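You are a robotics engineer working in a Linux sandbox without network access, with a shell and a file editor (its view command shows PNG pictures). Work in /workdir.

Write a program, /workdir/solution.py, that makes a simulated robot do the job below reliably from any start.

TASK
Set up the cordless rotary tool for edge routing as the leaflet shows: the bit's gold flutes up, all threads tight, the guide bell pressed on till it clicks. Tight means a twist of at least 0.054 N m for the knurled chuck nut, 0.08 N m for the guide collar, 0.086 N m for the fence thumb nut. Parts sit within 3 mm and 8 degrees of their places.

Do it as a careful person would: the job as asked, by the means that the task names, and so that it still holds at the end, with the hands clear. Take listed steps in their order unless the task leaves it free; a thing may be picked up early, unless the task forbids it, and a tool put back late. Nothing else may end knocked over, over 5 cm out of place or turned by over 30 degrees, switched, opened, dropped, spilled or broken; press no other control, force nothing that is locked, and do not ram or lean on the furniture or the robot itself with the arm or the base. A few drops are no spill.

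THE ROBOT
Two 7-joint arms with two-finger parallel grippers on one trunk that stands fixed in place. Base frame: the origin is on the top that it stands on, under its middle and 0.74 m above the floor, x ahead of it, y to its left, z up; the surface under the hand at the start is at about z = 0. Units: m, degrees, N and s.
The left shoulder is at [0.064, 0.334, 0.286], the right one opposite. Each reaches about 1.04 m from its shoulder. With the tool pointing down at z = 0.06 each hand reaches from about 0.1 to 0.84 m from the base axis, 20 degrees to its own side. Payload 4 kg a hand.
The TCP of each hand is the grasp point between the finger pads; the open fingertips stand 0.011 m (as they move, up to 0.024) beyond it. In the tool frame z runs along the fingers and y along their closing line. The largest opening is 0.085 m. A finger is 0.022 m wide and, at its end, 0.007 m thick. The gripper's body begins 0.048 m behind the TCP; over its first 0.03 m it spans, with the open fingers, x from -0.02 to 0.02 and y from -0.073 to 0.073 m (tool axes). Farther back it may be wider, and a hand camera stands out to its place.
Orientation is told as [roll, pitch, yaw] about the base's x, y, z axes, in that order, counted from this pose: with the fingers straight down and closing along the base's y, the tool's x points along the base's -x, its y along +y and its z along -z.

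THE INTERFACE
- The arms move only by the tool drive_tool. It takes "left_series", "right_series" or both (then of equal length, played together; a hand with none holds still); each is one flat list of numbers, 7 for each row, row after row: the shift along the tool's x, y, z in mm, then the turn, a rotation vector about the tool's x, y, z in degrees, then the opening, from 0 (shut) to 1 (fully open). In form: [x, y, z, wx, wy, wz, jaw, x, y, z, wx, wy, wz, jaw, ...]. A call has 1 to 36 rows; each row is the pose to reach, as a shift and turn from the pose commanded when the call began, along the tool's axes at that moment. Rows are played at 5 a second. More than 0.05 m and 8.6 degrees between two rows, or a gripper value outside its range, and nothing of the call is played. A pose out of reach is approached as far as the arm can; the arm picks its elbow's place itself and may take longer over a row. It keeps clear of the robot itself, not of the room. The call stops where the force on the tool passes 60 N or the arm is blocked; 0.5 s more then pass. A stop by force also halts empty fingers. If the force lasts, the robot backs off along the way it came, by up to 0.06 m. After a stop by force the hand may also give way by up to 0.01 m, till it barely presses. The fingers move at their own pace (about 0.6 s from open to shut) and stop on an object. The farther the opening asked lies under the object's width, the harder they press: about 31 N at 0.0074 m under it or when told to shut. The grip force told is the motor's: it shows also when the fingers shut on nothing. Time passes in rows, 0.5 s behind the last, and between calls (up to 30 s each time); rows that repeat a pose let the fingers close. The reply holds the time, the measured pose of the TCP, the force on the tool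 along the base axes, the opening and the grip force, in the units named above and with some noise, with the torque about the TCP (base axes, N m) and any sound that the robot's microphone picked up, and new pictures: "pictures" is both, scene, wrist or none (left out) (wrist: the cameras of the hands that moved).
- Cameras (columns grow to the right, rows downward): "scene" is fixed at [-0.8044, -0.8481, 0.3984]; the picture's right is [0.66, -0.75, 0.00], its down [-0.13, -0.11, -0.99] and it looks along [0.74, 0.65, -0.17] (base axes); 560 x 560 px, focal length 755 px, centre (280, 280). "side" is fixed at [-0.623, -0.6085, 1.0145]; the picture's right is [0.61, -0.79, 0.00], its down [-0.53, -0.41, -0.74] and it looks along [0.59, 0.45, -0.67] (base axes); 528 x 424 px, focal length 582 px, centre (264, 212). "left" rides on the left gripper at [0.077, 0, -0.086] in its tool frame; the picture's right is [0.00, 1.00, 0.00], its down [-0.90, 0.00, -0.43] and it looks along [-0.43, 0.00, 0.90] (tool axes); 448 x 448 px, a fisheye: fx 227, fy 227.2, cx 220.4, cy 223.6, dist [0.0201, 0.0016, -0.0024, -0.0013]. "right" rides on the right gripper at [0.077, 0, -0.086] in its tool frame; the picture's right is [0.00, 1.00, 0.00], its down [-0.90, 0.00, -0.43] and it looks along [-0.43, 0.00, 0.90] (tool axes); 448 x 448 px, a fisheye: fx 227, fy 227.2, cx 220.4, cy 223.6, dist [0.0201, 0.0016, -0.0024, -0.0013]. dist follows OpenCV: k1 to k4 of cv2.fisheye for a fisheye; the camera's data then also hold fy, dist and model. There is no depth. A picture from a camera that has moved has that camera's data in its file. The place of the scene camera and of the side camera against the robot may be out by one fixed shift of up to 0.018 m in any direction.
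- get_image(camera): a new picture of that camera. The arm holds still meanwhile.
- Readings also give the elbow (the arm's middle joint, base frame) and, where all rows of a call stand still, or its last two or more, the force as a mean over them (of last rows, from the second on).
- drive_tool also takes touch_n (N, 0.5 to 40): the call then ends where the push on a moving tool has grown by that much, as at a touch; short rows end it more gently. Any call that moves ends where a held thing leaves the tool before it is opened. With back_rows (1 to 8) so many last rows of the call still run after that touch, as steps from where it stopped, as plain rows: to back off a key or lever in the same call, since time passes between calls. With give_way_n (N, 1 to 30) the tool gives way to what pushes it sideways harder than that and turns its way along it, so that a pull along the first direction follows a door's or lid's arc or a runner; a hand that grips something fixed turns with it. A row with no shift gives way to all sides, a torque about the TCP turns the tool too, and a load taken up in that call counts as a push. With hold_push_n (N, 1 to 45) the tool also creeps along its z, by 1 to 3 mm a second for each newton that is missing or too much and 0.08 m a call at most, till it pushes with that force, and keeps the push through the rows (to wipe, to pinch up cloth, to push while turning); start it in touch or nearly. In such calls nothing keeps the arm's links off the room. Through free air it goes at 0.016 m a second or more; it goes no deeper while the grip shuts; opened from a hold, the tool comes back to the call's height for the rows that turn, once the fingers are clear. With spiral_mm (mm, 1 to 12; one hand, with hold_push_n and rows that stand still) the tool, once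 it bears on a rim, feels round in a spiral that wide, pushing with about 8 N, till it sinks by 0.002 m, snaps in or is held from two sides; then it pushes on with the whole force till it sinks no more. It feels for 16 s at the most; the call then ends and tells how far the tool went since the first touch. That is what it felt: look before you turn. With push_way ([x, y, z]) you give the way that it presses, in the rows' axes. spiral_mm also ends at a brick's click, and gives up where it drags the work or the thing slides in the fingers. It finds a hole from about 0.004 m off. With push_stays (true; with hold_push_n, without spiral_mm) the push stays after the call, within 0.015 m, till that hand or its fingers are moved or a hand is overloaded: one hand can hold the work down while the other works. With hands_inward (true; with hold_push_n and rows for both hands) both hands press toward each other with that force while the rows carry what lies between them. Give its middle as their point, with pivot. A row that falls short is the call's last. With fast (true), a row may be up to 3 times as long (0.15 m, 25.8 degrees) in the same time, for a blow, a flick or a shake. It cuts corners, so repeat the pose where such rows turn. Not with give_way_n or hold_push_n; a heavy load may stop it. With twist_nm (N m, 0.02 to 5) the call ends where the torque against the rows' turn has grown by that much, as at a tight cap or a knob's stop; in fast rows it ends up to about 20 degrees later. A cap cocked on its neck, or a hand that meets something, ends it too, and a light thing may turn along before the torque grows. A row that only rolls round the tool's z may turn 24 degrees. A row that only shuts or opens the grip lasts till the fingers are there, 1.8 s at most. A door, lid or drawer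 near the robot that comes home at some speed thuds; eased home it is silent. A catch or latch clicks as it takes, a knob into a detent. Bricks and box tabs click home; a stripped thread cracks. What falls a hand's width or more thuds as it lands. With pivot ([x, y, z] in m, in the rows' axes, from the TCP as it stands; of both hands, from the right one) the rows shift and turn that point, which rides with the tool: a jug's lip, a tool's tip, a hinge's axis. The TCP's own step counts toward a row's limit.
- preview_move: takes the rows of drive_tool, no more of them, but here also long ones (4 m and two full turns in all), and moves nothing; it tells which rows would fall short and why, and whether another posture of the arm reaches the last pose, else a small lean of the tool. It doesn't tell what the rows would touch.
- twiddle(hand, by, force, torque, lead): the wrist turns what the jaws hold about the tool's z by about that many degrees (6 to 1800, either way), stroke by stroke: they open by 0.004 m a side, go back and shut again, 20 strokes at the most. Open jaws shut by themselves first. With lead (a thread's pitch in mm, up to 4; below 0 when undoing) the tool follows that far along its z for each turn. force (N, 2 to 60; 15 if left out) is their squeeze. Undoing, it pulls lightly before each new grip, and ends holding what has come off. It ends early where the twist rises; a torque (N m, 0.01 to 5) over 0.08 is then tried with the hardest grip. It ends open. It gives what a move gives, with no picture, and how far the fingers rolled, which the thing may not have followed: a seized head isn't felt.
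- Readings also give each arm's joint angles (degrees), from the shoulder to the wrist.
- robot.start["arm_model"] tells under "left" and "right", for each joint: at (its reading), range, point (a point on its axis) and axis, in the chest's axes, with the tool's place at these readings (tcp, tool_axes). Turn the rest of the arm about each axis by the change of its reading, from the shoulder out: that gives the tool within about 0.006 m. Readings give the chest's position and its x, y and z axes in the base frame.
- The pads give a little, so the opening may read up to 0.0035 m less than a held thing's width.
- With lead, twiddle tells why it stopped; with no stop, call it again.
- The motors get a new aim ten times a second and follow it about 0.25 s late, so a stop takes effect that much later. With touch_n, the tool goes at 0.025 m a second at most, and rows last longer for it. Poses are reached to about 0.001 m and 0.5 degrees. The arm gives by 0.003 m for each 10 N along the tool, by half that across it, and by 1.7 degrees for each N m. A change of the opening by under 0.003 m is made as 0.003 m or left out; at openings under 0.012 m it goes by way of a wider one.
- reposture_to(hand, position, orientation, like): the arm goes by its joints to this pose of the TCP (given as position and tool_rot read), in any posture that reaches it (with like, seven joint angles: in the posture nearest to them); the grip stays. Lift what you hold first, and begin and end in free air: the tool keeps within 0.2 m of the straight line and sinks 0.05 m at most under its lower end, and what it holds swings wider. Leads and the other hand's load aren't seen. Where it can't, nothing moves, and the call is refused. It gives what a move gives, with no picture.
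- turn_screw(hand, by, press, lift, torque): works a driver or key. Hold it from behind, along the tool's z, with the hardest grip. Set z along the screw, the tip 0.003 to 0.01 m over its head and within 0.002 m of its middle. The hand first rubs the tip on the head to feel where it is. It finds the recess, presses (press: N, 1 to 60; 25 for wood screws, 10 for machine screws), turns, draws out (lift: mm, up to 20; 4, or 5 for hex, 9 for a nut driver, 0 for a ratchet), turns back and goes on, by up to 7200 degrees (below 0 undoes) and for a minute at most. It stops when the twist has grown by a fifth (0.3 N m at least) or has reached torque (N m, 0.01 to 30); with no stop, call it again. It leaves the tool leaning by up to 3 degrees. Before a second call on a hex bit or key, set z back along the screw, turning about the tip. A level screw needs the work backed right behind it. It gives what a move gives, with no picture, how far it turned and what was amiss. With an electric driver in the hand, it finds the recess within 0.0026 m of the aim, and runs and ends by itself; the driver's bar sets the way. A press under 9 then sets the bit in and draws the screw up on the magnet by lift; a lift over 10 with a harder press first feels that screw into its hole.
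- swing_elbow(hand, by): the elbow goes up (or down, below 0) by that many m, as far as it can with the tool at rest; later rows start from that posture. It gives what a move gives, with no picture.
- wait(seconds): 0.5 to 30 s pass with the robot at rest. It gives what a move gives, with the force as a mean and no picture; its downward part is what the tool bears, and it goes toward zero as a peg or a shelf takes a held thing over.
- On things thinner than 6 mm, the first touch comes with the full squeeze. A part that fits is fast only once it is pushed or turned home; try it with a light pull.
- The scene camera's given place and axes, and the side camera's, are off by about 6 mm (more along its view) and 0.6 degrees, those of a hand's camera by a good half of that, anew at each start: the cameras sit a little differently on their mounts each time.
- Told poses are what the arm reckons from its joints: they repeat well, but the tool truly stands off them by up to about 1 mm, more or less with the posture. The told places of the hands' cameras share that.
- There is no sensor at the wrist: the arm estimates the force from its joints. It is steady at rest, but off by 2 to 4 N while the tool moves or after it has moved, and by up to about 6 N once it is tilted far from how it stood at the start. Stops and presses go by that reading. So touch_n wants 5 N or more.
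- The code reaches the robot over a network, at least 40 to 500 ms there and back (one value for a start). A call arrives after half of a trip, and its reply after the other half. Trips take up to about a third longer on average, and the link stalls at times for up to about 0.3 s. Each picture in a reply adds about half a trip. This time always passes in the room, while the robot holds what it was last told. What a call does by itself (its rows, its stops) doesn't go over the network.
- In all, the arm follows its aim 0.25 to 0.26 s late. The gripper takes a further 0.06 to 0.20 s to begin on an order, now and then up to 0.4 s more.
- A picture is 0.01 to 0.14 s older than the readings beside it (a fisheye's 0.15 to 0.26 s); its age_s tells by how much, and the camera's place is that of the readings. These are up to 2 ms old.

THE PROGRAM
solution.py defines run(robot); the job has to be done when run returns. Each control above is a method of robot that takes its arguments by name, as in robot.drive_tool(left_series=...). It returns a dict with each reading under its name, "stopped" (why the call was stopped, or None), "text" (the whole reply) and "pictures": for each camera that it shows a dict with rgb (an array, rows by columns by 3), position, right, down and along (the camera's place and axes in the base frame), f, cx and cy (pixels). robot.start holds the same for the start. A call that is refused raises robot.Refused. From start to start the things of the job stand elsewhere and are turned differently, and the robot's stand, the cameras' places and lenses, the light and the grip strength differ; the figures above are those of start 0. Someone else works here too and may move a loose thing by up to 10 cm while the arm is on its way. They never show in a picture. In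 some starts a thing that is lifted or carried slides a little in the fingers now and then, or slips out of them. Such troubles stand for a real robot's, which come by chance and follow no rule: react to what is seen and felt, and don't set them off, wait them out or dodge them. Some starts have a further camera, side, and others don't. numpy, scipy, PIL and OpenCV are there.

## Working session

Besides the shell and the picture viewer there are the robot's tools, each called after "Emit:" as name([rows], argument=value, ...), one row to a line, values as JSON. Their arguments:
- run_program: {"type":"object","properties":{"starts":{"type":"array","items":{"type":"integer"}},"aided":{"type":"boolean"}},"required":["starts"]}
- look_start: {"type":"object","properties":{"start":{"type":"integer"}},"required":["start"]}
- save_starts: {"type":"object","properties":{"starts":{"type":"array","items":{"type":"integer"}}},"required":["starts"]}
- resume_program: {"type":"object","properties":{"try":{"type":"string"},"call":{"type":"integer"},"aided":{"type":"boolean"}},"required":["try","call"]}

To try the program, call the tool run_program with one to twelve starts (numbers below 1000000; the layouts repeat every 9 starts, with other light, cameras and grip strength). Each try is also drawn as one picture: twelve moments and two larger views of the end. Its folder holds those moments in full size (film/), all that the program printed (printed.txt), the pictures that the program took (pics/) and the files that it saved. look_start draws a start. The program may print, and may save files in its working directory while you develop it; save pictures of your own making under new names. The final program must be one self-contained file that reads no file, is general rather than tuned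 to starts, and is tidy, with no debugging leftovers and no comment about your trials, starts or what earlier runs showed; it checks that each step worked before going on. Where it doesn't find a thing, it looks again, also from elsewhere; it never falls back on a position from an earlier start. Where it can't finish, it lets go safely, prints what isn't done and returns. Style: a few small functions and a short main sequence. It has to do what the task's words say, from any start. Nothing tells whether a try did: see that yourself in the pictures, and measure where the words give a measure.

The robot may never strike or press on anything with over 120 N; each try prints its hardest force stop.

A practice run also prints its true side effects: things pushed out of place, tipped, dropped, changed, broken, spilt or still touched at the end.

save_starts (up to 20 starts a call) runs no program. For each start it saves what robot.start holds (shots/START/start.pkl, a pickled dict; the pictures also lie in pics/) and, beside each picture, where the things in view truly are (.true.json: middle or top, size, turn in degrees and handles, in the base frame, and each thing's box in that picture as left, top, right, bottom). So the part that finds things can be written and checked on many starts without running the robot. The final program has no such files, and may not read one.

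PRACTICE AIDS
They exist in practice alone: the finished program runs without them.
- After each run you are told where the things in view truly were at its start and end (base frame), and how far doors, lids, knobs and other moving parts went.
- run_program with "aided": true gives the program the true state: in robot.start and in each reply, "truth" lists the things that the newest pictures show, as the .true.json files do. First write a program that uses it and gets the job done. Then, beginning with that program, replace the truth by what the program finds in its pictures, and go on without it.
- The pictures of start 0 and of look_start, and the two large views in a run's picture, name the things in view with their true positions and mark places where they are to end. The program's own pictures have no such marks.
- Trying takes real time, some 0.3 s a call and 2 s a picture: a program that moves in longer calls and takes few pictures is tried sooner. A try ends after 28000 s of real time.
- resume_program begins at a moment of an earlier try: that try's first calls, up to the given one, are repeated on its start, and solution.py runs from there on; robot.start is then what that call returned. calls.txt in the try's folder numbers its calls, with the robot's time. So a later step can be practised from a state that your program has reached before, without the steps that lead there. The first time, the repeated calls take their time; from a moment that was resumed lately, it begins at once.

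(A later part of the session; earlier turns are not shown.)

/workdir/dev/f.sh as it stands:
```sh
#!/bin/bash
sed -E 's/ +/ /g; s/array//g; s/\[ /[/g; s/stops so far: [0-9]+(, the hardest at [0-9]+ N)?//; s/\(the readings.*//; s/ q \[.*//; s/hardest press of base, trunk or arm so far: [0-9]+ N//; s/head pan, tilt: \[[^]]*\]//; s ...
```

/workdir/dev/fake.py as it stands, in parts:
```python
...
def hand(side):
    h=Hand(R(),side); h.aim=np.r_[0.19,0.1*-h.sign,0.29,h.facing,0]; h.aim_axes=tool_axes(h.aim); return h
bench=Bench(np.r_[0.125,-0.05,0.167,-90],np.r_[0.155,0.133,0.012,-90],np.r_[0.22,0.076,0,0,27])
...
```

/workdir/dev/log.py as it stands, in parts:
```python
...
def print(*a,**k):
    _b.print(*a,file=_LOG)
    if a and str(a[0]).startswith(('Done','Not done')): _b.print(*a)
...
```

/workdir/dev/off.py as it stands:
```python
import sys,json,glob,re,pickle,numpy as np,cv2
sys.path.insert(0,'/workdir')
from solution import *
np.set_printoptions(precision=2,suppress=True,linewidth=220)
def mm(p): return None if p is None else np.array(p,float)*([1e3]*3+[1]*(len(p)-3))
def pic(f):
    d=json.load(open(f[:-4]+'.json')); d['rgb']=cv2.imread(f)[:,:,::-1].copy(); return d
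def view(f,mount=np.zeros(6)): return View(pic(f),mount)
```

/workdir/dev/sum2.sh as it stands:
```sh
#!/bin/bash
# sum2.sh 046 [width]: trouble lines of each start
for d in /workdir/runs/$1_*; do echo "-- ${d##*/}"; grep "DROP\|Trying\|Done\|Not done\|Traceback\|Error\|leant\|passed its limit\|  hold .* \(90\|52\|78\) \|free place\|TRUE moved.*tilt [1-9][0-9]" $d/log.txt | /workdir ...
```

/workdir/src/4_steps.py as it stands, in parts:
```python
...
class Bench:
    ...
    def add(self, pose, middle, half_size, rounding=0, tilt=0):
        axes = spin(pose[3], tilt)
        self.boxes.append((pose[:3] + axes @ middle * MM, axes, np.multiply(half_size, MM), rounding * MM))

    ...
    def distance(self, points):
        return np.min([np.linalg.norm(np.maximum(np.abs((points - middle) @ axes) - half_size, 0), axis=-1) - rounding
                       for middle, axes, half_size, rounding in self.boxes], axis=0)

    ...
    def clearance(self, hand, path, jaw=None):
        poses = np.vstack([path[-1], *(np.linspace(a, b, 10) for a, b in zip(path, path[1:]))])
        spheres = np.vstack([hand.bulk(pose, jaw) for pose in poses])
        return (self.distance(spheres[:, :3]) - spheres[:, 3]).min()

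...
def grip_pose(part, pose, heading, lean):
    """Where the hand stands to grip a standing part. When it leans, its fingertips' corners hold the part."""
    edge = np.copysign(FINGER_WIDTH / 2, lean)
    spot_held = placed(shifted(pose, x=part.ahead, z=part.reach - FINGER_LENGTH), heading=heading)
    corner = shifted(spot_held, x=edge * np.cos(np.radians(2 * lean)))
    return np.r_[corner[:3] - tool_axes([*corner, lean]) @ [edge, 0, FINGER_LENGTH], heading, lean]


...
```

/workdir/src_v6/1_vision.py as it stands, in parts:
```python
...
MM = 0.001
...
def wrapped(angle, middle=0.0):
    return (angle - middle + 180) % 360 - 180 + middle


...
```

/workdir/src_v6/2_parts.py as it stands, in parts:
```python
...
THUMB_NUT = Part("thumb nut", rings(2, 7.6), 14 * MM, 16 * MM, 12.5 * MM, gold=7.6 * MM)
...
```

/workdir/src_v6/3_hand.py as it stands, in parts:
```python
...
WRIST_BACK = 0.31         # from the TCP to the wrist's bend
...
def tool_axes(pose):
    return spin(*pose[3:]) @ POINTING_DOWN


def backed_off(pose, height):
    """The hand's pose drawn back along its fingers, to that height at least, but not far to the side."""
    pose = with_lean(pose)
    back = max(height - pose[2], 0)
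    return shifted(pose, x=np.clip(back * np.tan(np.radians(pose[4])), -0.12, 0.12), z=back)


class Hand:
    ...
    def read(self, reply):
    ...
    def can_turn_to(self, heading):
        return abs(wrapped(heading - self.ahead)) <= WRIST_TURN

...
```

```bash
cd /workdir; dev/sum2.sh 049 900; grep -h pegs runs/049_*/log.txt | dev/f.sh
```

```text
-- 049_start0
DROP#94 collet L1;slip;DROP#207 bit L0;[193 98 8] tilt 104;slip;hold90:104;there is no room to set the bit down.;[192 99 9] tilt 104;hold90:104;there is no room to set the bit down.;hold90:104;there is no room to set the bit down.;[192 100 8] tilt 104;hold90:104;there is no room to set the bit down.;hold90:104;there is no room to set the bit down.;hold90:104;there is no room to set the bit down.;hold90:104;there is no room to set the bit down.;hold90:104;there is no room to set the bit down.;hold90:104;there is no room to set the bit down.;hold90:104;there is no room to set the bit down.;hold90:104;there is no room to set the bit down.;Not done: bit, and the steps after it (the bit could not be put in its place).;

-- 049_start1
the fingers missed the collet.;the views of the collet disagree.;the fingers missed the collet.;the views of the collet disagree.;!#266 leant;!#267 leant;something is in the way beside the collet.;!#268 leant;!#269 leant;the right hand could not get to its place.;Not done: collet, and the steps after it (the collet could not be put in its place).;

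-- 049_start2
DROP#82 collet L0;slip;DROP#417 guide bell L0;[253 -225 26] tilt 52;slip;hold52:-36;hold52:-38;aside#628;Done: the tool is set up for edge routing.;

-- 049_start3
something is in the way beside the chuck nut.;DROP#226 chuck nut L0;slip;Done: the tool is set up for edge routing.;

-- 049_start4
DROP#262 chuck nut L1;[-2049 61 -733] tilt 90;slip;the chuck nut is where the hand cannot get at it.;the chuck nut is not where it should be.;the fingers missed the chuck nut.;the chuck nut is not where it should be.;something is in the way beside the chuck nut.;the chuck nut is nowhere to be seen.;the chuck nut is not where it should be.;Not done: chuck nut, and the steps after it (the chuck nut could not be put in its place).;

-- 049_start5
DROP#141 bit L0;slip;the left hand could not get to its place.;the thumb nut has been moved.;the thumb nut is where the hand cannot get at it.;Not done: second thumb nut, and the steps after it (the thumb nut could not be put in its place).;

-- 049_start6
DROP#85 collet L0;slip;DROP#255 chuck nut L0;slip;something is in the way beside the chuck nut.;DROP#535 guide bell L0;[189 -239 26] tilt 52;slip;hold52:52;aside#594;[268 -300 26] tilt 52;hold52:-36;hold52:-38;aside#729;aside#892;DROP#936 thumb nut L1;[75 -150 7] tilt 90;slip;hold90:-90;aside#1005;the left hand could not get to its place.;[77 -150 7] tilt 90;hold90:90;aside#1074;[96 -190 7] tilt 90;hold90:-90;aside#1130;[57 -172 7] tilt 90;hold90:90;aside#1189;hold90:-63;Not done: second thumb nut, and the steps after it (the thumb nut does not come tight).;

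-- 049_start7
DROP#216 chuck nut L0;slip;DROP#409 guide bell L0;[147 -257 26] tilt 52;slip;the guide bell is where the hand cannot get at it.;Not done: guide bell, and the steps after it (the guide bell could not be put in its place).;

-- 049_start8
DROP#85 collet L1;slip;DROP#204 bit L1;[114 35 8] tilt 102;slip;hold90:101;aside#262;[100 140 2] tilt 90;hold90:-63;slip;hold90:-63;slip;[107 240 2] tilt 90;the fingers missed the bit.;the bit is nowhere to be seen.;Not done: bit, and the steps after it (the bit could not be put in its place).;

 pegs [155.15 79.08 23 ] [155.45 129.08 23 ] [155.75 179.08 23 ] -90.34328659607019
 pegs [156.64 81.65 23 ] [156.5 131.65 23 ] [156.35 181.65 23 ] -89.83796363489037
 pegs [165.36 80.43 23 ] [165.71 130.43 23 ] [166.05 180.43 23 ] -90.39606982673043
 pegs [154.09 80.04 23 ] [153.91 130.04 23 ] [153.72 180.04 23 ] -89.78453465784258
 pegs [154.3 128.98 23 ] [153.87 178.98 23 ] [153.43 228.97 23 ] -89.50043168078507
 pegs [155.9 79.89 23 ] [155.9 129.89 23 ] [155.91 179.89 23 ] -90.00168392331742
 pegs [139.77 79.6 23 ] [141.89 129.55 23 ] [144.01 179.51 23 ] -92.42955298542375
 pegs [154.14 80.11 23 ] [154.38 130.11 23 ] [154.63 180.11 23 ] -90.28054954916577
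 pegs [154.98 80.66 23 ] [154.81 130.66 23 ] [154.63 180.66 23 ] -89.80359413406667
```

```bash
cd /workdir; cat runs/049_start1/log.txt | sed -E 's/ +/ /g; s/array//g' | grep -v "cannot follow" | cut -c1-210 | head -60
```

```text
== #0 t 0.0 real 0
Step: finding the tool
 spot #16 tool stand 2 [125.58 -48.7 46. -90. ] 0.57
 spot #24 rack 2 [156.11 133.08 12. -90. ] 0.98
 tri tool shaft [125.54 -48.24 167.01 -90. ] guess [125.58 -48.7 167. -90. ] mount [-1.18 -0.71 1.63] [-0.09 0.16 -0.14] each [125.73 -48.17 167. -90. ] [126.78 -48.34 167. -90. ]
 pegs [156.64 81.65 23. ] [156.5 131.65 23. ] [156.35 181.65 23. ] -89.83796363489037
== #42 t 54.4 real 53
Step: collet
 spot #53 collet 2 [155.2 82.04 33. 180. ] 0.74
 plan collet [155.2 82.04 49. 105. 0. ] [70.0, 140.0]
 tri collet [156.07 82.19 32.43 180. ] guess [155.2 82.04 33. 180. ] mount [-1.15 -0.68 1.58] [-0.12 0.16 -0.12] each [156.24 82.66 33. 180. ] [155.67 82.4 33. 180. ]
 shows #68 collet True [156.07 82.19 32.43 180. ] [0.0853, 0.0172]
 ease [156.07 82.19 48.43 105. 0. ] [156.6 81.5 47.5]
 settle #75 [156.07 82.19 48.43 105. 0. ] miss [-0.27 -0.29 -1.03] q [ 75 37 -2 110 2 33 26]
 shut 0.01 [156. 82.7 47.5] [-1.0, 0.4, 0.8]
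 settle #82 [156.07 82.19 48.43 127.5 0. ] miss [ 0.03 0.01 -0.33] q [ 71 38 -9 110 10 34 41]
 shut 0.0096 [155.9 82.1 48.2] [0.5, 2.3, 1.0]
Trying again: the fingers missed the collet.
 spot #97 collet 2 [155.67 81.95 33. 180. ] 0.70
 plan collet [155.67 81.95 49. 135. 0. ] [75.0, 135.0]
 tri collet [156.24 82.59 32.82 180. ] guess [155.67 81.95 33. 180. ] mount [-1.14 -0.68 1.55] [-0.12 0.17 -0.11] each [156.26 82.76 33. 180. ] [156.12 82.63 33. 180. ]
 shows #112 collet True [156.24 82.59 32.82 180. ] [0.0853, 0.0172]
 ease [156.24 82.59 48.82 135. 0. ] [156.3 82.1 47.9]
 settle #119 [156.24 82.59 48.82 135. 0. ] miss [-0.04 -0.79 -0.62] q [ 67 38 -14 110 16 34 44]
 shut 0.01 [156.2 82. 48.4] [-1.3, -0.8, -0.5]
 settle #126 [156.24 82.59 48.82 157.5 0. ] miss [ 0.26 0.21 -0.32] q [ 63 39 -21 109 23 36 60]
 shut 0.0104 [156.3 82.3 48.4] [0.2, -0.9, 2.5]
 settle #131 [156.24 82.59 48.82 135. 0. ] miss [-0.24 0.11 -0.22] q [ 66 38 -15 110 17 34 43]
 shut 0.01 [155.8 82.4 48.7] [-0.6, -0.8, 2.5]
Trying again: the fingers missed the collet.
 spot #145 collet 2 [156.97 82.69 33. 180. ] 0.65
 plan collet [156.97 82.69 49. 75. 0. ] [40.0, 110.0]
Trying again: the views of the collet disagree.
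 spot #165 collet 2 [156.02 82.09 33. 180. ] 0.72
 plan collet [156.02 82.09 49. 75. 0. ] [40.0, 110.0]
 tri collet [156.22 82.67 32.76 180. ] guess [156.02 82.09 33. 180. ] mount [-1.14 -0.72 1.44] [-0.15 0.2 -0.1 ] each [156.38 82.98 33. 180. ] [156.05 82.64 33. 180. ]
 shows #179 collet True [156.22 82.67 32.76 180. ] [0.0853, 0.0168]
 ease [156.22 82.67 48.76 75. 0. ] [156.8 82.4 48.3]
 settle #184 [156.22 82.67 48.76 75. 0. ] miss [ 0.08 -0.27 -0.56] q [ 68 38 -13 110 14 34 -15]
 shut 0.01 [156.1 82.4 48.1] [-2.6, 2.2, 0.3]
 settle #190 [156.22 82.67 48.76 97.5 0. ] miss [ 0.08 -0.07 -1.16] q [ 64 39 -19 110 21 35 1]
 shut 0.0104 [155.9 82.6 47.7] [-1.4, 0.5, 1.6]
 settle #197 [156.22 82.67 48.76 75. 0. ] miss [ 0.18 0.13 -0.96] q [ 67 38 -13 110 14 34 -15]
 shut 0.01 [156.1 82.8 47.8] [-1.4, -0.2, 0.7]
Trying again: the fingers missed the collet.
 spot #211 collet 2 [153.58 84.95 20. 180. ] 0.71
 plan collet [153.58 84.95 36. 135. 0. ] [75.0, 135.0]
Trying again: the views of the collet disagree.
 spot #231 collet 2 [153.75 84.84 20. 180. ] 0.67
 plan collet [153.75 84.84 36. 135. 0. ] [75.0, 135.0]
Trying again: the views of the collet disagree.
 ! #241 t=304 r [154.3 84.3 89.6] [0.8, 0.7, 0.2] w 0.0853 right hand out of reach, approached as far as the arm can: row 1
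 spot #252 collet 2 [ 85.33 -190.35 20. 180. ] 0.87
 plan collet [ 92.33 -188.47 38.4 195. -25. ] [195.0]
 tri collet [ 82.83 -194.58 20. 180. ] guess [ 85.33 -190.35 20. 180. ] mount [-1.14 -0.72 1.44] [-0.15 0.2 -0.1 ] each [ 82.83 -194.58 20. 180. ]
 ! #260 t=327 r [ 115.5 -182.9 90.2] [0.9, 0.2, 0.9] w 0.0853 right hand out of reach, approached as far as the arm can: row 1
 shows #265 collet True [ 82.83 -194.58 20. 180. ] [0.0853, 0.0176]
 ! #266 t=334 r [ 92.2 -193.3 41.7] [0.5, 0.7, 1.1] w 0.0176 the right upper arm leant on something, up to 63 N | hardest press of base, trunk or arm so far: 62 N | stops so far: 1 | stopped in row 11 (right ha
 ! #267 t=336 r [ 96.6 -192.1 43.1] [0.6, 0.8, 1.3] w 0.0176 the right upper arm leant on something, up to 88 N | hardest press of base, trunk or arm so far: 85 N | stops so far: 2 | stopped in row 3 (right han
 ease [ 89.83 -192.71 38.4 195. -25. ] [ 96.6 -192.1 43.1]
```

```bash
cd /workdir; sed -E 's/ +/ /g; s/array//g' runs/046_start1/log.txt | grep -v "cannot follow" | cut -c1-170 | sed -n 7,24p; echo; for d in runs/04[69]_*; do echo -n "${d##*/}: "; sed -n '/Step: collet/,/Step: bit/p' $d/log.txt | grep "shut" | head -3 | awk '{printf "%s %s %s | ", $2,$4,$5}'; echo; done
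```

```text
Step: collet
 spot #53 collet 2 [155.7 82.45 33. 180. ] 0.64
 plan collet [155.7 82.45 49. 105. 0. ] [70.0, 140.0]
 tri collet [156.15 82.56 33.05 180. ] guess [155.7 82.45 33. 180. ] mount [-1.58 -1.04 1.03] [-0.28 0.36 0.07] each [156.06 82.6 33. 180. ] [156.17 82.42 33. 180. ]
 shows #68 collet True [156.15 82.56 33.05 180. ] [0.0853, 0.0172]
 ease [156.15 82.56 49.05 105. 0. ] [155.2 83.5 50. ]
 settle #72 [156.15 82.56 49.05 105. 0. ] miss [0.05 0.24 0.85] q [ 75 37 -3 110 2 33 26]
 shut 0.0068 [155.8 83.1 50.9] [0.6, 1.4, 3.1]
 settle #78 [156.15 82.56 49.05 127.5 0. ] miss [-0.05 -0.26 0.95] q [ 71 37 -8 110 9 34 42]
 shut 0.0072 [156. 82.4 50.8] [-0.7, 1.2, 1.5]
 settle #84 [156.15 82.56 49.05 105. 0. ] miss [ 0.05 -0.16 0.75] q [ 75 37 -3 110 3 33 26]
 shut 0.0068 [155.9 82.4 50.6] [0.4, 2.1, 2.7]
 hold collet 0.0 [ 0.02 0. 17.55] lean 0.0
 TRUE in hand collet [-2.6 -1.61 28.9 ] tilt 1 yaw -195.0 w 0.0068
 shows #88 collet True [155.93 81.94 62.35 105. ] [0.0853, 0.0068]
DROP #90 collet leg 0 from [151.95 66.48 62.45 105. ]
 shut 0.0 [151.9 65.6 109.9] [0.2, 0.8, 0.6]
 TRUE moved collet [151. 64. 22.] yaw -120.0 tilt 0

046_start0: 0.0072 79.9 48.5] | 0.0069 79.9 48.6] | 
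046_start1: 0.0068 83.1 50.9] | 0.0072 82.4 50.8] | 0.0068 82.4 50.6] | 
046_start2: 0.0068 79.6 48.4] | 0.0072 79.3 48.5] | 0.0068 79.5 48.6] | 
046_start3: 0.0072 80.3 48.5] | 0.0069 80.6 48.6] | 
046_start4: 0.0073 130.2 48.7] | 0.0067 129.9 48.4] | 
046_start5: 0.0072 79.7 49.4] | 0.0067 79.8 48.9] | 0.0 66.1 109.2] | 
046_start6: 0.0068 80.7 49.5] | 0.0073 80.6 50. | 0.0068 80.4 49.8] | 
046_start7: 0.0068 79.7 48.6] | 0.0072 79.1 48.6] | 0.0068 79.9 48.6] | 
046_start8: 0.0072 80. 49.1] | 0.0069 80.6 48.9] | 0.0 70.5 108.8] | 
049_start0: 0.0069 80.2 49.8] | 0.0072 79.7 49.5] | 0.0069 80.3 50. | 
049_start1: 0.01 82.7 47.5] | 0.0096 82.1 48.2] | 0.01 82. 48.4] | 
049_start2: 0.0072 79.8 50.4] | 0.0068 79.9 50.2] | 0.0 79.9 110.3] | 
049_start3: 0.0072 79.8 49.4] | 0.0069 80.3 49.4] | 
049_start4: 0.0067 129.7 48.3] | 0.0073 129.3 48.5] | 0.0067 129.2 48.7] | 
049_start5: 0.0067 79.8 48.7] | 0.0072 79.8 48.6] | 0.0067 80.1 48.7] | 
049_start6: 0.0073 79.6 49.7] | 0.0068 79.9 49.3] | 0.0 62.3 109.4] | 
049_start7: 0.0068 79.4 49. | 0.0068 79.6 49.9] | 
049_start8: 0.0072 80.2 49.4] | 0.0069 80.2 49.5] | 0.0 52.9 162.2] | 
```

```bash
cd /workdir; sed -n '/Step: second thumb/,$p' runs/049_start5/log.txt | dev/f.sh 220 | uniq | head -30; grep -n "TRUE moved" runs/049_start5/log.txt | tail -5; sed -n '/Step: second thumb/,$p' runs/049_start5/log.txt | grep "cannot follow" | head -5 | cut -c1-250
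```

```text
Step: second thumb nut
 spot #613 thumb nut 2 [48.8 -111.63 14 -90 ] 0.73
 plan thumb nut [45.19 -115.25 28.53 -135 15 ] [-135.0]
 TRUE moved fence thumb nut [60 -51 7] yaw -102.0 tilt 0
 not sighted #624 thumb nut
Trying again: the thumb nut has been moved.
 spot #637 thumb nut 2 [58.81 -50.74 14 -90 ] 0.76
Trying again: the thumb nut is where the hand cannot get at it.
 spot #646 thumb nut 2 [60.15 -49.08 14 -90 ] 0.82
Trying again: the thumb nut is where the hand cannot get at it.
 spot #655 thumb nut 2 [59.64 -49.19 14 -90 ] 0.81
Trying again: the thumb nut is where the hand cannot get at it.
 spot #664 thumb nut 2 [180.35 -483.94 14 -90 ] 0.31
 suspects #664 thumb nut [([174.82, -474.78, 10.8 ]), ([34.82, -489.78, 10.8 ]), ([60.82, -475.78, 10.8 ])]
 spot #672 thumb nut 2 [59.22 -50.95 14 -90 ] 0.78
Trying again: the thumb nut is where the hand cannot get at it.
 spot #681 thumb nut 2 [180.34 -486.95 14 -90 ] 0.32
 suspects #681 thumb nut [([174.86, -474.47, 10.8 ]), ([35.86, -488.47, 10.8 ]), ([60.86, -476.47, 10.8 ])]
 spot #689 thumb nut 2 [59.34 -51.53 14 -90 ] 0.77
Trying again: the thumb nut is where the hand cannot get at it.
 spot #698 thumb nut 2 [58.37 -50.94 14 -90 ] 0.75
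Trying again: the thumb nut is where the hand cannot get at it.
 spot #707 thumb nut 2 [59.07 -50.79 14 -90 ] 0.74
 suspects #707 thumb nut [([59.72, -51.88, 10.8 ]), ([-83.28, 15.12, 10.8 ])]
Trying again: the thumb nut is where the hand cannot get at it.
 spot #722 thumb nut 2 [58.65 -50.82 14 -90 ] 0.76
Trying again: the thumb nut is where the hand cannot get at it.
 spot #731 thumb nut 2 [58.59 -50.54 14 -90 ] 0.75
 suspects #731 thumb nut [([60.07, -51.68, 10.8 ])]
Trying again: the thumb nut is where the hand cannot get at it.
473:    TRUE moved guide bell [125. -64. 189.] yaw -90.0 tilt 0
534:    TRUE moved edge fence [ 219. -333.    9.] yaw -72.0 tilt 0
590:    TRUE moved edge fence [125. -82. 215.] yaw -90.0 tilt 0
669:    TRUE moved fence thumb nut [145. -95. 223.] yaw -114.0 tilt 0
693:    TRUE moved fence thumb nut [ 60. -51.   7.] yaw -102.0 tilt 0
    cannot follow [ 174.82 -424.78  100.    -55.      0.  ] z [np.float64(0.29), np.float64(0.29), np.float64(0.1), np.float64(0.1)] 
    cannot follow [ 174.82 -424.78  100.    -55.      0.  ] z [np.float64(0.29), np.float64(0.29), np.float64(0.2), np.float64(0.1)] 
    cannot follow [ 174.82 -424.78  100.    -55.      0.  ] z [np.float64(0.29), np.float64(0.29), np.float64(0.29), np.float64(0.1)] 
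    cannot follow [ 174.82 -424.78  100.    -55.      0.  ] z [np.float64(0.29), np.float64(0.29), np.float64(0.12), np.float64(0.1)] 
    cannot follow [ 174.82 -424.78  100.    -55.      0.  ] z [np.float64(0.29), np.float64(0.29), np.float64(0.29), np.float64(0.1)] 
```

```bash
cd /workdir; for s in 3 6; do sed -n '/Step: chuck nut/,/Step: guide collar/p' runs/049_start$s/log.txt | dev/f.sh 200 | grep -v "lower\|hold" | head -16; echo; done; grep -h "spot.* rack" runs/049_*/log.txt | dev/f.sh
```

```text
Step: chuck nut
 spot #173 chuck nut 2 [159.79 156.91 34 180 ] 0.97
 plan chuck nut [159.79 156.91 42 150 0 ] [115.0, 185.0]
 ease [160.34 156.99 41.54 150 0 ] [160.6 156.6 45.8]
Trying again: something is in the way beside the chuck nut.
 spot #202 chuck nut 2 [159.76 156.73 34 180 ] 0.96
 plan chuck nut [159.76 156.73 42 60 0 ] [25.0, 95.0]
 ease [160.45 157.34 41.73 60 0 ] [160.3 157.1 42 ]
 settle #220 [160.45 157.34 41.73 60 0 ] miss [-0.15 -0.24 0.27]
 shut 0.0141 [160.3 157.1 42 ] [1.3, 1.1, 1.8]
DROP #226 chuck nut leg 0 from [142.02 49.29 63.73 60 ]
 shut 0.0 [141.8 49.5 101.7] [0.5, 2.3, 0.3]
 TRUE moved knurled chuck nut [142 49 23] yaw -107.0 tilt 0
Trying again: the chuck nut slipped out of the fingers.
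 spot #245 chuck nut 2 [141.61 48.94 34 180 ] 0.96
 plan chuck nut [141.61 48.94 42 45 0 ] [10.0, 80.0]

Step: chuck nut
 spot #229 chuck nut 2 [163.74 189.72 34 180 ] 0.98
 plan chuck nut [163.74 189.72 42 180 0 ] [145.0, 215.0]
 ease [164.19 190.29 41.95 180 0 ] [164.8 190.2 42.3]
 settle #249 [164.19 190.29 41.95 180 0 ] miss [0.31 -0.09 0.45]
 shut 0.0147 [164.4 185.3 42.9] [0.9, -10.6, 6.3]
DROP #255 chuck nut leg 0 from [148.63 94.82 63.84 180 ]
 shut 0.0 [148.6 93.8 102.4] [1.5, -2.7, -2.3]
 TRUE moved knurled chuck nut [150 92 23] yaw -73.0 tilt 0
Trying again: the chuck nut slipped out of the fingers.
 spot #274 chuck nut 2 [150.17 91.87 34 180 ] 0.98
 plan chuck nut [150.17 91.87 42 225 0 ] [165.0, 225.0]
 ease [150.23 91.93 41.87 225 0 ] [150.3 91.8 48.4]
Trying again: something is in the way beside the chuck nut.
 spot #303 chuck nut 2 [150.46 91.92 34 180 ] 0.95
 plan chuck nut [150.46 91.92 42 45 0 ] [10.0, 80.0]

 spot #24 rack 2 [152.93 129.68 12 -90 ] 0.97
 spot #24 rack 2 [156.11 133.08 12 -90 ] 0.98
 spot #26 rack 2 [161.54 131.7 12 -90 ] 0.98
 spot #26 rack 2 [153.23 130.75 12 -90 ] 0.97
 spot #24 rack 2 [158.73 178.56 12 -90 ] 0.98
 spot #26 rack 2 [158.03 126.23 12 -90 ] 0.98
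 spot #26 rack 2 [147.71 128.88 12 -90 ] 0.97
 spot #26 rack 2 [158.83 129.63 12 -90 ] 0.97
 spot #24 rack 2 [150.26 130.2 12 -90 ] 0.98
```

```bash
cd /workdir; cat dev/fake.py; echo ------; cat dev/cover.py; echo ------; cat dev/drops.py; grep -h "has been moved" -B3 runs/0[2-4]*/log.txt | grep "TRUE moved" | dev/f.sh
```

```text
import sys,pickle; sys.path.insert(0,'/workdir'); import os; os.chdir('/tmp')
import numpy as np
src=''.join(open('/workdir/src/'+f).read() for f in sorted(os.listdir('/workdir/src')) if f.endswith('.py'))
import types; M=types.ModuleType('sol'); sys.modules['sol']=M; exec(src,M.__dict__)
globals().update({k:v for k,v in M.__dict__.items() if not k.startswith('__')})
class R:
    start=pickle.load(open('/workdir/shots/0/start.pkl','rb'))
    def preview_move(s,**k): return {}
def hand(side):
    h=Hand(R(),side); h.aim=np.r_[0.19,0.1*-h.sign,0.29,h.facing,0]; h.aim_axes=tool_axes(h.aim); return h
bench=Bench(np.r_[0.125,-0.05,0.167,-90],np.r_[0.155,0.133,0.012,-90],np.r_[0.22,0.076,0,0,27])
class C:
    def under(s,*a): return 0.0
np.set_printoptions(precision=1,suppress=True,linewidth=200)
def mm(p): return np.array(p,float)*([1e3]*3+[1]*(len(p)-3))
------
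import sys,pickle; sys.path.insert(0,'/workdir/dev')
from off import *
import solution as M
from itertools import product
class R: pass
def mkhand(side):
    h=Hand.__new__(Hand); h.side=side; h.sign=1 if side=='left' else -1
    h.shoulder=np.array([0.064,0.334*h.sign,0.286]); h.ahead=-80*h.sign; h.facing=-90 if side=='left' else 180; h.jaw=0.085
    return h
def mkbench(lx=0.215):
    return Bench(np.r_[0.125,-0.05,0.167,-90],np.r_[0.155,0.133,0.012,-90],np.r_[lx,0.11,0,0,27])
h=mkhand('right'); b=mkbench()
def feasible(shape,pose,leans,turns,jaw=None):
    for lean,turn,slide,way in product(leans,turns,shape.slides,(0,180)):
        hd=wrapped(pose[3]+way+turn,h.ahead)
        if not h.can_turn_to(hd): continue
        JAW[0]=shape.width+(jaw(turn) if jaw else 0.02)
        g=fallen_grip(b,shape,pose,hd,lean,slide)
        if g is None: continue
        if b.clearance(h,[backed_off(g,0.29),backed_off(g,0.09),g],JAW[0])>4*MM: return True
    return False
JAW=[0]; Fallen.jaw=property(lambda s:JAW[0])
rng=np.random.default_rng(0)
def samples(part,n,y0,y1):
    shape=FALLEN[part][0]; out=[]
    while len(out)<n:
        mid=np.r_[rng.normal(0.15,0.02),rng.uniform(y0,y1),0]; hd=rng.uniform(-180,180)
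        ax=spin(hd)[:,0]; ends=mid+np.outer(np.linspace(-.5,.5,7)*part.height,ax)+[0,0,0.02]
        if b.distance(ends).min()<part.width/2: continue
        pose=np.r_[mid+ax*(shape.height-part.height/2),hd,90]
        out.append(at_rest(part,shape,pose,b.level))
    return out
if __name__=='__main__':
  for part in (BIT,COLLET,CHUCK_NUT):
    shape=FALLEN[part][0]
    for y0,y1 in ((0,0.05),(0.05,0.13)):
        ps=samples(part,80,y0,y1); L=(0,15,-15,25,-25)
        jw=lambda t:0.008+0.022*np.tan(np.radians(abs(t)))*0.9
        print(part.name,y0,'now',np.mean([feasible(shape,p,L,(0,30,-30)) for p in ps]),
          'jaw',np.mean([feasible(shape,p,L,(0,15,-15,30,-30),jw) for p in ps]),
          '45',np.mean([feasible(shape,p,L+(35,-35),(0,15,-15,30,-30,45,-45),jw) for p in ps]))
------
import sys; sys.path.insert(0,'/workdir/dev')
from off import *
def drops(pattern='runs/03[1-9]_start*/drop_*.pkl'):
    for f in sorted(glob.glob(pattern)):
        d=pickle.load(open(f,'rb')); d['f']=f
        if d['truth']: yield d
def crop(pic,c,half,size=170,mount=np.zeros(6)):
    v=View(pic,mount); p=v.project(np.array(c)); r=half/v.pixel_size(np.array(c))
    g=np.dstack(np.meshgrid(np.linspace(-r,r,size),np.linspace(-r,r,size)))+p
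    return (255*(v.at(g).clip(0,255)/255)**0.6).astype(np.uint8)[:,:,::-1].copy()
if __name__=='__main__':
    ims=[]
    for d in drops():
        t=d['truth']
        if t['tilt']<10: continue
        half=0.07 if 'bell' in d['part'] else 0.045 if d['part'] in('bit','fence') else 0.02
        for s in d['close'][:2] or d['after']:
            im=crop(s[0],t['centre'],half,140); cv2.putText(im,'%s %d %d'%(d['f'].split('/')[1][-1],t['tilt'],t['yaw']),(2,12),0,0.4,(0,0,255),1); ims.append(im)
    while len(ims)%8: ims.append(ims[0]*0)
    cv2.imwrite('dev/a.png',np.vstack([np.hstack(ims[i:i+8]) for i in range(0,len(ims),8)]))
 TRUE moved fence thumb nut [-51 -136 7] yaw -77.0 tilt 0
 TRUE moved fence thumb nut [157 -249 7] yaw -71.0 tilt 0
 TRUE moved fence thumb nut [132 -195 7] yaw -145.0 tilt 0
 TRUE moved fence thumb nut [60 -51 7] yaw -102.0 tilt 0
```

```bash
cd /workdir; for f in runs/0[1-4]*/log.txt; do awk -v f=${f#runs/} '/^Step:/{held=0} /hold |shut |DROP/{held=1} /TRUE moved/ && !held && /tilt 0$/ {split($0,a,"["); split(a[2],b," "); if (b[3]+0<45 || b[4]+0<45 && b[4]!="") print f, $0}' $f; done | dev/f.sh | awk '{ if ($0 !~ / (1[5-9][0-9]|2[0-9][0-9])\] yaw/) print}' | sed 's/log.txt TRUE moved//' | head -40; ls runs | wc -l
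```

```text
018_start21/ guide bell [132 -179 41] yaw -94.0 tilt 0
018_start21/ guide bell [132 -179 46] yaw -94.0 tilt 0
028_start20/ edge fence [354 -354 9] yaw -69.0 tilt 0
028_start21/ fence thumb nut [-51 -136 7] yaw -77.0 tilt 0
028_start35/ fence thumb nut [182 -163 7] yaw -102.0 tilt 0
028_start41/ guide collar [32 115 17] yaw -113.0 tilt 0
032_start47/ fence thumb nut [89 -178 7] yaw -99.0 tilt 0
049_start5/ fence thumb nut [60 -51 7] yaw -102.0 tilt 0
115
```

```bash
cd /workdir; cat > /tmp/c1.py <<'E'
exec(open('/workdir/dev/fake.py').read())
h=hand('left'); bench.add(np.r_[0.125,-0.05,0.2065,-90],(14,0,5),(43,30,20))
def best(part,x,y,leans):
    pose=np.r_[x,y,part.height,-90]; out=[]
    for hd in wrapped(np.arange(0,360,15),h.ahead):
        if not h.can_turn_to(hd): continue
        for lean in leans:
            g=grip_pose(part,pose,hd,lean)
            w=g[:3]-WRIST_BACK*tool_axes(g)[:,2]
            if not 0.23<np.linalg.norm(w-h.shoulder)<0.745: continue
            out.append((round(bench.clearance(h,[backed_off(g,0.12),g],part.jaw)*1e3,1),hd,lean))
    return max(out) if out else (-99,0,0)
for L in (0,15,25,35,45,55,62): print(L,best(THUMB_NUT,0.06,-0.051,(L,-L)))
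print('     ',' '.join('%3d'%x for x in range(-120,301,20)))
for y in range(20,-381,-20):
    row=[]
    for x in range(-120,301,20):
        if bench.distance(np.array([x*MM,y*MM,0.01]))<0.012: row.append('  #'); continue
        for L in (0,15,25,35,45,55):
            if best(THUMB_NUT,x*MM,y*MM,{L,-L})[0]>4: row.append('%3d'%L); break
        else: row.append('  -')
    print('%5d'%y,' '.join(row))
E
time python3 /tmp/c1.py
```

```text
0 (np.float64(-25.1), np.int64(-195), 0)
15 (np.float64(-10.5), np.int64(-105), 15)
25 (np.float64(-3.5), np.int64(60), -25)
35 (np.float64(-0.4), np.int64(60), -35)
45 (np.float64(-0.9), np.int64(60), -45)
55 (np.float64(-1.4), np.int64(60), -55)
62 (np.float64(-1.6), np.int64(60), -62)
      -120 -100 -80 -60 -40 -20   0  20  40  60  80 100 120 140 160 180 200 220 240 260 280 300
   20   0   0   0   #   #   #   #   #   #   #  25  15  15  15  15  15   -   #   #   #   #   #
    0   0   0   0   #   #   #   #   #   #   #   #   #   #   #   #   -   -   #   #   #   #   #
  -20   0   0   0   #   #   #   #   #   #   #   #   #   #   #   #   #   -   #   #   #   #   #
  -40   0   0   0   0   #   #   #   #   #   -   #   #   #   #   #   #   -   #   #   #   #   #
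  -60   0   0   0   0   0   #   #   #   -   -   #   #   #   #   #   #   -   #   #   #   #   #
  -80   0   0   0   0   0   0   0   0  15   -   #   #   #   #   #   #   -   #   #   #   #   #
 -100   0   0   0   0   0   0   0   0   0  15   #   #   #   #   #   -   -   #   #   #   #   #
 -120   0   0   0   0   0   0   0   0   0  15  15  15  15  15  15  15  25   #   #   #   #   #
 -140   0   0   0   0   0   0   0   0   0  15  15  15  15  15  15  15  15   #   #   #   #   #
 -160   0   0   0   0   0   0   0   0   0   0   0   0   0   0   0   0   0   0  15  15  15  15
 -180   0   0   0   0   0   0   0   0   0   0   0   0   0   0   0   0   0   0   0   0  15  15
 -200   0   0   0   0   0   0   0   0   0   0   0   0   0   0   0   0   0   0   0   0   0   0
 -220   0   0   0   0   0   0   0   0   0   0   0   0   0   0   0   0   0   0   0   0   0   0
 -240   0   0   0   0   0   0   0  15  15  15  15  15   0   0   0   0   0   0   0   0   0   0
 -260   0   0   0   0   0   0  15  15  15  15  15  15  15   0   0   0   0   0   0   0   0   0
 -280   0   0   0   0   0  15  15   -   #   #   #   -  15  15   0   0   0   0   0   0   0   0
 -300   0   0   0   0   0  15  15   #   #   #   #   #  15  15   0   0   0   0   0   0   0   0
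 -320   0   0   0   0  15  15   #   #   #   #   #   #   #  15  15   0   0   0   0   0   0   0
 -340   0   0   0   0  15  15   #   #   #   #   #   #   #  15  15   0   0   0   0   0   0   0
 -360   0   0   0   0   0  15   -   #   #   #   #   #   -  15   0   0   0   0   0   0   0   0
 -380   0   0   0   0   0  15  25   #   #   #   #   #  25  15   0   0   0   0   0   0  15  15
real	0m12.815s
user	0m11.808s
sys	0m0.260s
```

```bash
cd /workdir; for f in runs/0[1-4]*/log.txt; do awk -v f=${f#runs/} '/^DROP/{inj=1} /TRUE moved/{last=$0} /slipped out|has slid/{ if(!inj) {sub(/.*TRUE moved/,"",last); print f, $4,$5, "|", last}; inj=0}' $f; done | dev/f.sh | sed 's/log.txt//' | head -50; for r in $(ls runs | cut -c1-3 | uniq); do n=$(ls -d runs/${r}_* | wc -l); [ $n -gt 2 ] && echo -n "$r:$n "; done
```

```text
028_start20/ thumb nut | fence thumb nut [-52 -189 7] yaw -70.0 tilt 0
028_start24/ guide bell | guide collar [125 -50 158] yaw 4.0 tilt 0
028_start37/ guide bell | guide collar [125 -50 158] yaw -119.0 tilt 0
028_start40/ bit slipped | fluted trimming bit [142 76 11] yaw 168.0 tilt 97
046_start1/ chuck nut | fluted trimming bit [125 -50 183] yaw -40.0 tilt 1
046_start1/ fence slipped | guide bell [125 -64 189] yaw -91.0 tilt 0
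046_start3/ guide bell | guide collar [125 -50 158] yaw -26.0 tilt 0
046_start3/ guide bell | guide bell [136 -169 26] yaw -99.0 tilt 52
047_start3/ out of | 
049_start8/ bit slipped | fluted trimming bit [100 140 2] yaw -99.0 tilt 90
049_start8/ bit slipped | fluted trimming bit [100 140 2] yaw -99.0 tilt 90
015:4 017:9 023:12 028:12 031:9 033:6 045:4 046:9 049:9 
```

```bash
cd /workdir; sed -n '/DROP #207/,$p' runs/049_start0/log.txt | dev/f.sh 170 | head -16;  sed -n '/DROP #207/,$p' runs/049_start0/log.txt | grep -c "cannot follow"; echo; sed -n '/DROP #204/,$p' runs/049_start8/log.txt | dev/f.sh 170 | grep -v "suspects\|spot\|settle" | sed -n '4,42p'
```

```text
DROP #207 bit leg 0 from [145.62 74.98 100.3 195 ]
 shut 0.0 [145.7 75.3 122 ] [-1.1, 1.0, 0.1]
 TRUE moved fluted trimming bit [193 98 8] yaw -104.0 tilt 104
Trying again: the bit slipped out of the fingers.
 spot #227 bit 2 [149.38 159.74 70 180 ] 0.04
 suspects #227 bit [([205.41, 90.95, 4.6 ]), ([189.41, -98.05, 4.6 ]), ([190.41, -78.05, 4.6 ])]
 sight_fallen #238 bit [205.41 90.95 4.6 ] (90, 0.0, ([207.92, 89.1 , 4.6 , -30.58, 104.04]))
 plan bit [194.56 96.99 26.48 149.42 0 ] [149.41814169951277]
 settle #260 [194.56 96.99 31.48 149.42 0 ] miss [0.24 -0.29 0.12]
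 ease [194.56 96.99 20.48 149.42 0 ] [193.9 96.7 24.5]
 shut 0.0027 [193.8 97 24.3] [0.1, -2.4, 9.1]
 hold bit 90 [-16.18 0 19.7 ] lean 104.03624346792648
 seating None
 TRUE moved edge guide leaflet [314 75 133] yaw -97.0 tilt 0
Trying again: there is no room to set the bit down.
 settle #271 [193.99 97.33 54.3 149.42 0 ] miss [-0.09 0.07 -0.2 ]
0

 TRUE moved fluted trimming bit [114 35 8] yaw -53.0 tilt 102
Trying again: the bit slipped out of the fingers.
 sight_fallen #234 bit [106.55 28.11 4.6 ] (90, 0.0, ([100.81, 23.13, 4.4 , -139.42, 101.31]))
 plan bit [118.68 38.43 27.11 40.58 0 ] [40.57557854210211]
 ease [118.68 38.43 21.11 40.58 0 ] [119.4 38.5 23.8]
 shut 0.0027 [119.8 38.7 23.5] [-2.1, -1.7, 15.4]
 hold bit 90 [-24.59 -0 19.06] lean 101.30993247402021
 seating None
 free place #262 [105.02 138.86 24 -10 0 ]
 ease [105.02 138.86 20 -10 0 ] [105.2 138.5 23.4]
 TRUE moved fluted trimming bit [100 140 2] yaw -99.0 tilt 90
 sight_fallen #290 bit [86.9 142.61 4.6 ] (90, 0.0, ([82.49, 142.94, 1.6 , 170.78, 90 ]))
 plan bit [77.55 143.75 26.38 170.78 27 ] [170.78318648964262]
 ease [77.55 143.75 20.38 170.78 27 ] [77.5 143.6 25.9]
 shut 0.0027 [77.2 144.1 25.7] [-3.5, -2.3, 8.2]
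 hold bit 90 [6.08 -0 23.94] lean -63.0
 ! #318 t=425 r [77.6 143.3 32.1] [-2.7, -0.7, 0.6] w 0.0 stopped in row 4 (right hand): the held thing left the tool; the commanded pose is now the measured one
 SHORT [77.52 144.2 31.9 170.78 27 ] [77.6 143.3 32.1] [98.7, 50.0, -7.8, 93.2, 38.1, 55.4, 39.4]
Trying again: the bit slipped out of the fingers.
 sight_fallen #342 bit [79.06 143.64 4.6 ] (90, 0.0, ([82.9 , 142.68, 1.6 , 171.19, 90 ]))
 plan bit [77.96 143.44 26.38 171.19 27 ] [171.18684382701622]
 ease [77.96 143.44 20.38 171.19 27 ] [77.5 143.3 25.8]
 shut 0.0027 [77.3 144.6 25.7] [-2.6, -1.3, 8.2]
 hold bit 90 [5.79 -0 24.11] lean -63.0
 ! #368 t=493 r [77.8 143.1 31.7] [-2.9, -0.8, -0.9] w 0.0 stopped in row 4 (right hand): the held thing left the tool; the commanded pose is now the measured one
 SHORT [77.94 143.51 31.8 171.19 27 ] [77.8 143.1 31.7] [96.2, 50.5, -12.0, 93.0, 41.4, 57.2, 37.0]
Trying again: the bit slipped out of the fingers.
 sight_fallen #392 bit [88.92 142.65 4.6 ] (90, 0.0, ([83.6 , 142.93, 1.6 , 170.7 , 90 ]))
 plan bit [78.66 143.74 26.38 170.7 27 ] [170.70358582021277]
 TRUE moved fluted trimming bit [107 240 2] yaw -101.0 tilt 90
 ease [78.66 143.74 20.38 170.7 27 ] [78.7 144.3 26.1]
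 shut 0.0 [78 144.4 25.5] [-4.6, -3.2, 9.6]
Trying again: the fingers missed the bit.
 sight_fallen #452 bit [301.39 -176.12 4.6 ] None
 sight_fallen #463 bit [287.39 -179.12 4.6 ] None
 sight_fallen #485 bit [146.89 156.69 4.6 ] None
 sight_fallen #503 bit [143.61 159.34 4.6 ] None
Trying again: the bit is nowhere to be seen.
 sight_fallen #533 bit [147.75 156.02 4.6 ] None
```

```bash
cd /workdir; for f in $(grep -l "hold bit" runs/0[3-4]*/log.txt); do echo "-- $f"; grep -A6 -B3 "hold bit 90" $f | dev/f.sh 120 | grep "ease\|shut\|hold\|TRUE\|left the\|Trying" | sed -E 's/stopped in row.*left the.*/LEFT/; s/\] \[[^]]*\]$/]/' | head -12 | tr '\n' ';' | cut -c1-620; echo; done 2>/dev/null | grep -B1 "hold" | grep -v "^--$" | tail -24
```

```text
-- runs/033_start4/log.txt
 ease [187.61 72.75 24.03 154.45 -15 ]; shut 0.0027; hold bit 90 [-6.6 0 23.8] lean 75.0;Trying again: there is no room to set the bit down.;
-- runs/036_start4/log.txt
 ease [194.46 69.37 18 154.06 0 ]; shut 0.0027 [193.9 70 23.8]; hold bit 90 [7.22 -0 22.2 ] lean 90.0; ! #36 t=240 r [194.5 68.9 82 ] [-1.5, -2.4, -0.8] w 0.0 LEFT;Trying again: there is no room to set the bit down.; ease [196.8 75.32 18 160.05 0 ]; shut 0.0027 [197 75.3 24.1]; hold bit 90 [8.2 -0 22.5] lean 90.0; ! #84 t=311 r [196.9 74.8 82.7] [-0.3, -1.3, -1.0] w 0.0 LEFT;Trying again: there is no room to set the bit down.; ease [199.24 83.12 18 169.32 0 ]; shut 0.0027 [198.7 83.4 24.1];
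-- runs/043_start0/log.txt
 ease [152.43 15.24 26.17 106.37 17 ]; shut 0.0033 [152.2 16.6 30.9]; hold bit 90 [-9.95 0 24.87] lean 98.46923439005187; ! #40 t=252 r [152.9 15.1 81.4] [-0.4, 0.3, -1.2] w 0.0 LEFT; TRUE moved fluted trimming bit [148 27 2] yaw 83.0 tilt 90;Trying again: there is no room to set the bit down.;
-- runs/044_start3/log.txt
 ease [158.19 31.59 23.88 124.75 17 ]; shut 0.0033 [157.4 32.9 26 ]; hold bit 90 [-17.74 -0 27.46] lean 118.30993247402021;Trying again: there is no room to set the bit down.; ease [157.84 32.83 22.09 124.75 17 ]; ease [158.19 31.46 24.59 123.17 17 ]; shut 0.0033 [156.1 32.2 26.1]; hold bit 90 [-17.58 0 27.95] lean 121.03624346792648;Trying again: there is no room to set the bit down.; ease [157.7 33.11 22.19 123.17 17 ]; ease [157.74 32.14 24.59 121.41 17 ]; shut 0.0033 [157.6 33.8 26.1];
-- runs/049_start0/log.txt
 ease [194.56 96.99 20.48 149.42 0 ]; shut 0.0027 [193.8 97 24.3]; hold bit 90 [-16.18 0 19.7 ] lean 104.03624346792648; TRUE moved edge guide leaflet [314 75 133] yaw -97.0 tilt 0;Trying again: there is no room to set the bit down.; ease [194 97.68 20.48 148.73 0 ]; shut 0.0027 [192.9 98.1 24.1]; hold bit 90 [-16.68 0 19.5 ] lean 104.03624346792648;Trying again: there is no room to set the bit down.; ease [193.84 97.83 20.48 148.03 0 ]; shut 0.0027 [193.2 98.5 24 ]; hold bit 90 [-16.45 -0 19.37] lean 104.03624346792648;
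-- runs/049_start8/log.txt
 ease [118.68 38.43 21.11 40.58 0 ]; shut 0.0027 [119.8 38.7 23.5]; hold bit 90 [-24.59 -0 19.06] lean 101.30993247402021; ease [105.02 138.86 20 -10 0 ]; TRUE moved fluted trimming bit [100 140 2] yaw -99.0 tilt 90; ease [77.55 143.75 20.38 170.78 27 ]; shut 0.0027 [77.2 144.1 25.7]; hold bit 90 [6.08 -0 23.94] lean -63.0; ! #318 t=425 r [77.6 143.3 32.1] [-2.7, -0.7, 0.6] w 0.0 LEFT;Trying again: the bit slipped out of the fingers.; ease [77.96 143.44 20.38 171.19 27 ]; shut 0.0027 [77.3 144.6 25.7];
```

```bash
cd /workdir; sed -n '/DROP #936/,$p' runs/049_start6/log.txt | dev/f.sh 150 | grep -v "suspects\|spot\|^ q\|sight_fallen\|seating None" | sed -E 's/fence thumb nut|thumb nut//' | head -48
```

```text
DROP #936  leg 1 from [61.85 -150.97 225.97 -120 ]
 ! #937 t=1734 l [61.8 -150.8 238.2] [0.2, 0.2, -2.4] w 0.0229 heard: thud
 shut 0.0 [61.6 -150.8 268.6] [0.2, -0.1, -1.4]
 TRUE moved  [75 -150 7] yaw -85.0 tilt 90
Trying again: the  slipped out of the fingers.
 plan  [76.85 -158.43 24 -89.27 0 ] [-89.26951378589209]
 settle #996 [76.85 -158.43 29 -89.27 0 ] miss [-0.05 0.13 -0.2 ]
 ease [76.85 -158.43 18 -89.27 0 ] [76.8 -158.4 22.6]
 shut 0.0141 [77.1 -160 23.8] [0.4, 1.5, 8.7]
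 hold  90 [-9.63 0 15.97] lean -90.0
 free place #1005 [106.23 -192.1 24 -10 0 ]
 ! #1006 t=1822 l [103.5 -188.7 89.1] [0.1, 1.8, -1.8] w 0.0141 left hand out of reach, approached as far as the arm can: row 3 (row 3: the arm would 
 SHORT [106.23 -192.1 90 -89.27 0 ] [103.5 -188.7 89.1] [95.7, 42.2, 17.7, 88.8, -15.2, 51.4, 16.3]
 ! #1007 t=1823 l [103.4 -189.1 89.6] [-0.1, 1.7, -1.7] w 0.0141 left hand out of reach, approached as far as the arm can: row 1 (row 1: the arm would
 SHORT [106.23 -192.1 90 -89.27 0 ] [103.4 -189.1 89.6] [95.8, 42.2, 17.8, 88.8, -15.2, 51.4, 16.2]
Trying again: the left hand could not get to its place.
 settle #1009 [76.87 -160.06 53.77 -89.27 0 ] miss [0.03 0.06 0.33]
 ease [76.87 -160.06 19.77 -89.27 0 ] [76.9 -160.8 24.1]
 lower [-1.8, 1.4, 7.0] top [76.75 -151.2 8.12 -89.27]
 TRUE moved  [77 -150 7] yaw -90.0 tilt 90
 plan  [70.72 -151.54 24 -164.91 0 ] [-164.91149549888684]
 settle #1065 [70.72 -151.54 29 -164.91 0 ] miss [0.28 0.04 0.1 ]
 ease [70.72 -151.54 18 -164.91 0 ] [70.9 -151.7 22.6]
 shut 0.0147 [70.6 -152.7 23.9] [0.8, 2.5, 9.5]
 hold  90 [-8.42 0 16.1 ] lean 90.0
 free place #1074 [91.16 -185.25 24 -210 0 ]
 ease [91.16 -185.25 20 -210 0 ] [91 -186.6 23.9]
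 TRUE moved  [96 -190 7] yaw -119.0 tilt 90
 plan  [102.28 -184.3 24 -128.52 0 ] [-128.5247884491711]
 settle #1121 [102.28 -184.3 29 -128.52 0 ] miss [0.22 0 -0.3 ]
 ease [102.28 -184.3 18 -128.52 0 ] [102.5 -184.9 22.5]
 shut 0.0141 [102.4 -185.9 23.6] [-0.2, 0.6, 8.0]
 hold  90 [6.8 0 15.81] lean -90.0
 free place #1130 [63.18 -167.16 24 -150 0 ]
 ease [63.18 -167.16 20 -150 0 ] [63.2 -167.9 23.7]
 TRUE moved  [57 -172 7] yaw -148.0 tilt 90
 plan  [59.3 -171.64 24 -133.91 0 ] [-133.9052455886864]
 settle #1180 [59.3 -171.64 29 -133.91 0 ] miss [0.5 0.14 0.3 ]
 ease [59.3 -171.64 18 -133.91 0 ] [59.6 -171.8 22.7]
 shut 0.0141 [58.3 -172.3 23.8] [0.1, 0.8, 10.0]
 hold  90 [-1.2 -0 16 ] lean 90.0
 free place #1189 [98.26 -191.04 24 -210 0 ]
 ease [98.26 -191.04 20 -210 0 ] [98.2 -191.2 23.9]
 plan  [107.59 -198.13 26.38 -33.83 27 ] [-33.83346858990217]
 settle #1238 [107.59 -198.13 31.38 -33.83 27 ] miss [-0.19 -0.27 -0.18]
 ease [107.59 -198.13 20.38 -33.83 27 ] [107.2 -198.6 24.9]
 shut 0.0141 [108.2 -200.9 26.2] [2.1, 2.3, 16.6]
 hold  90 [-5.28 -0 23.31] lean -63.0
```

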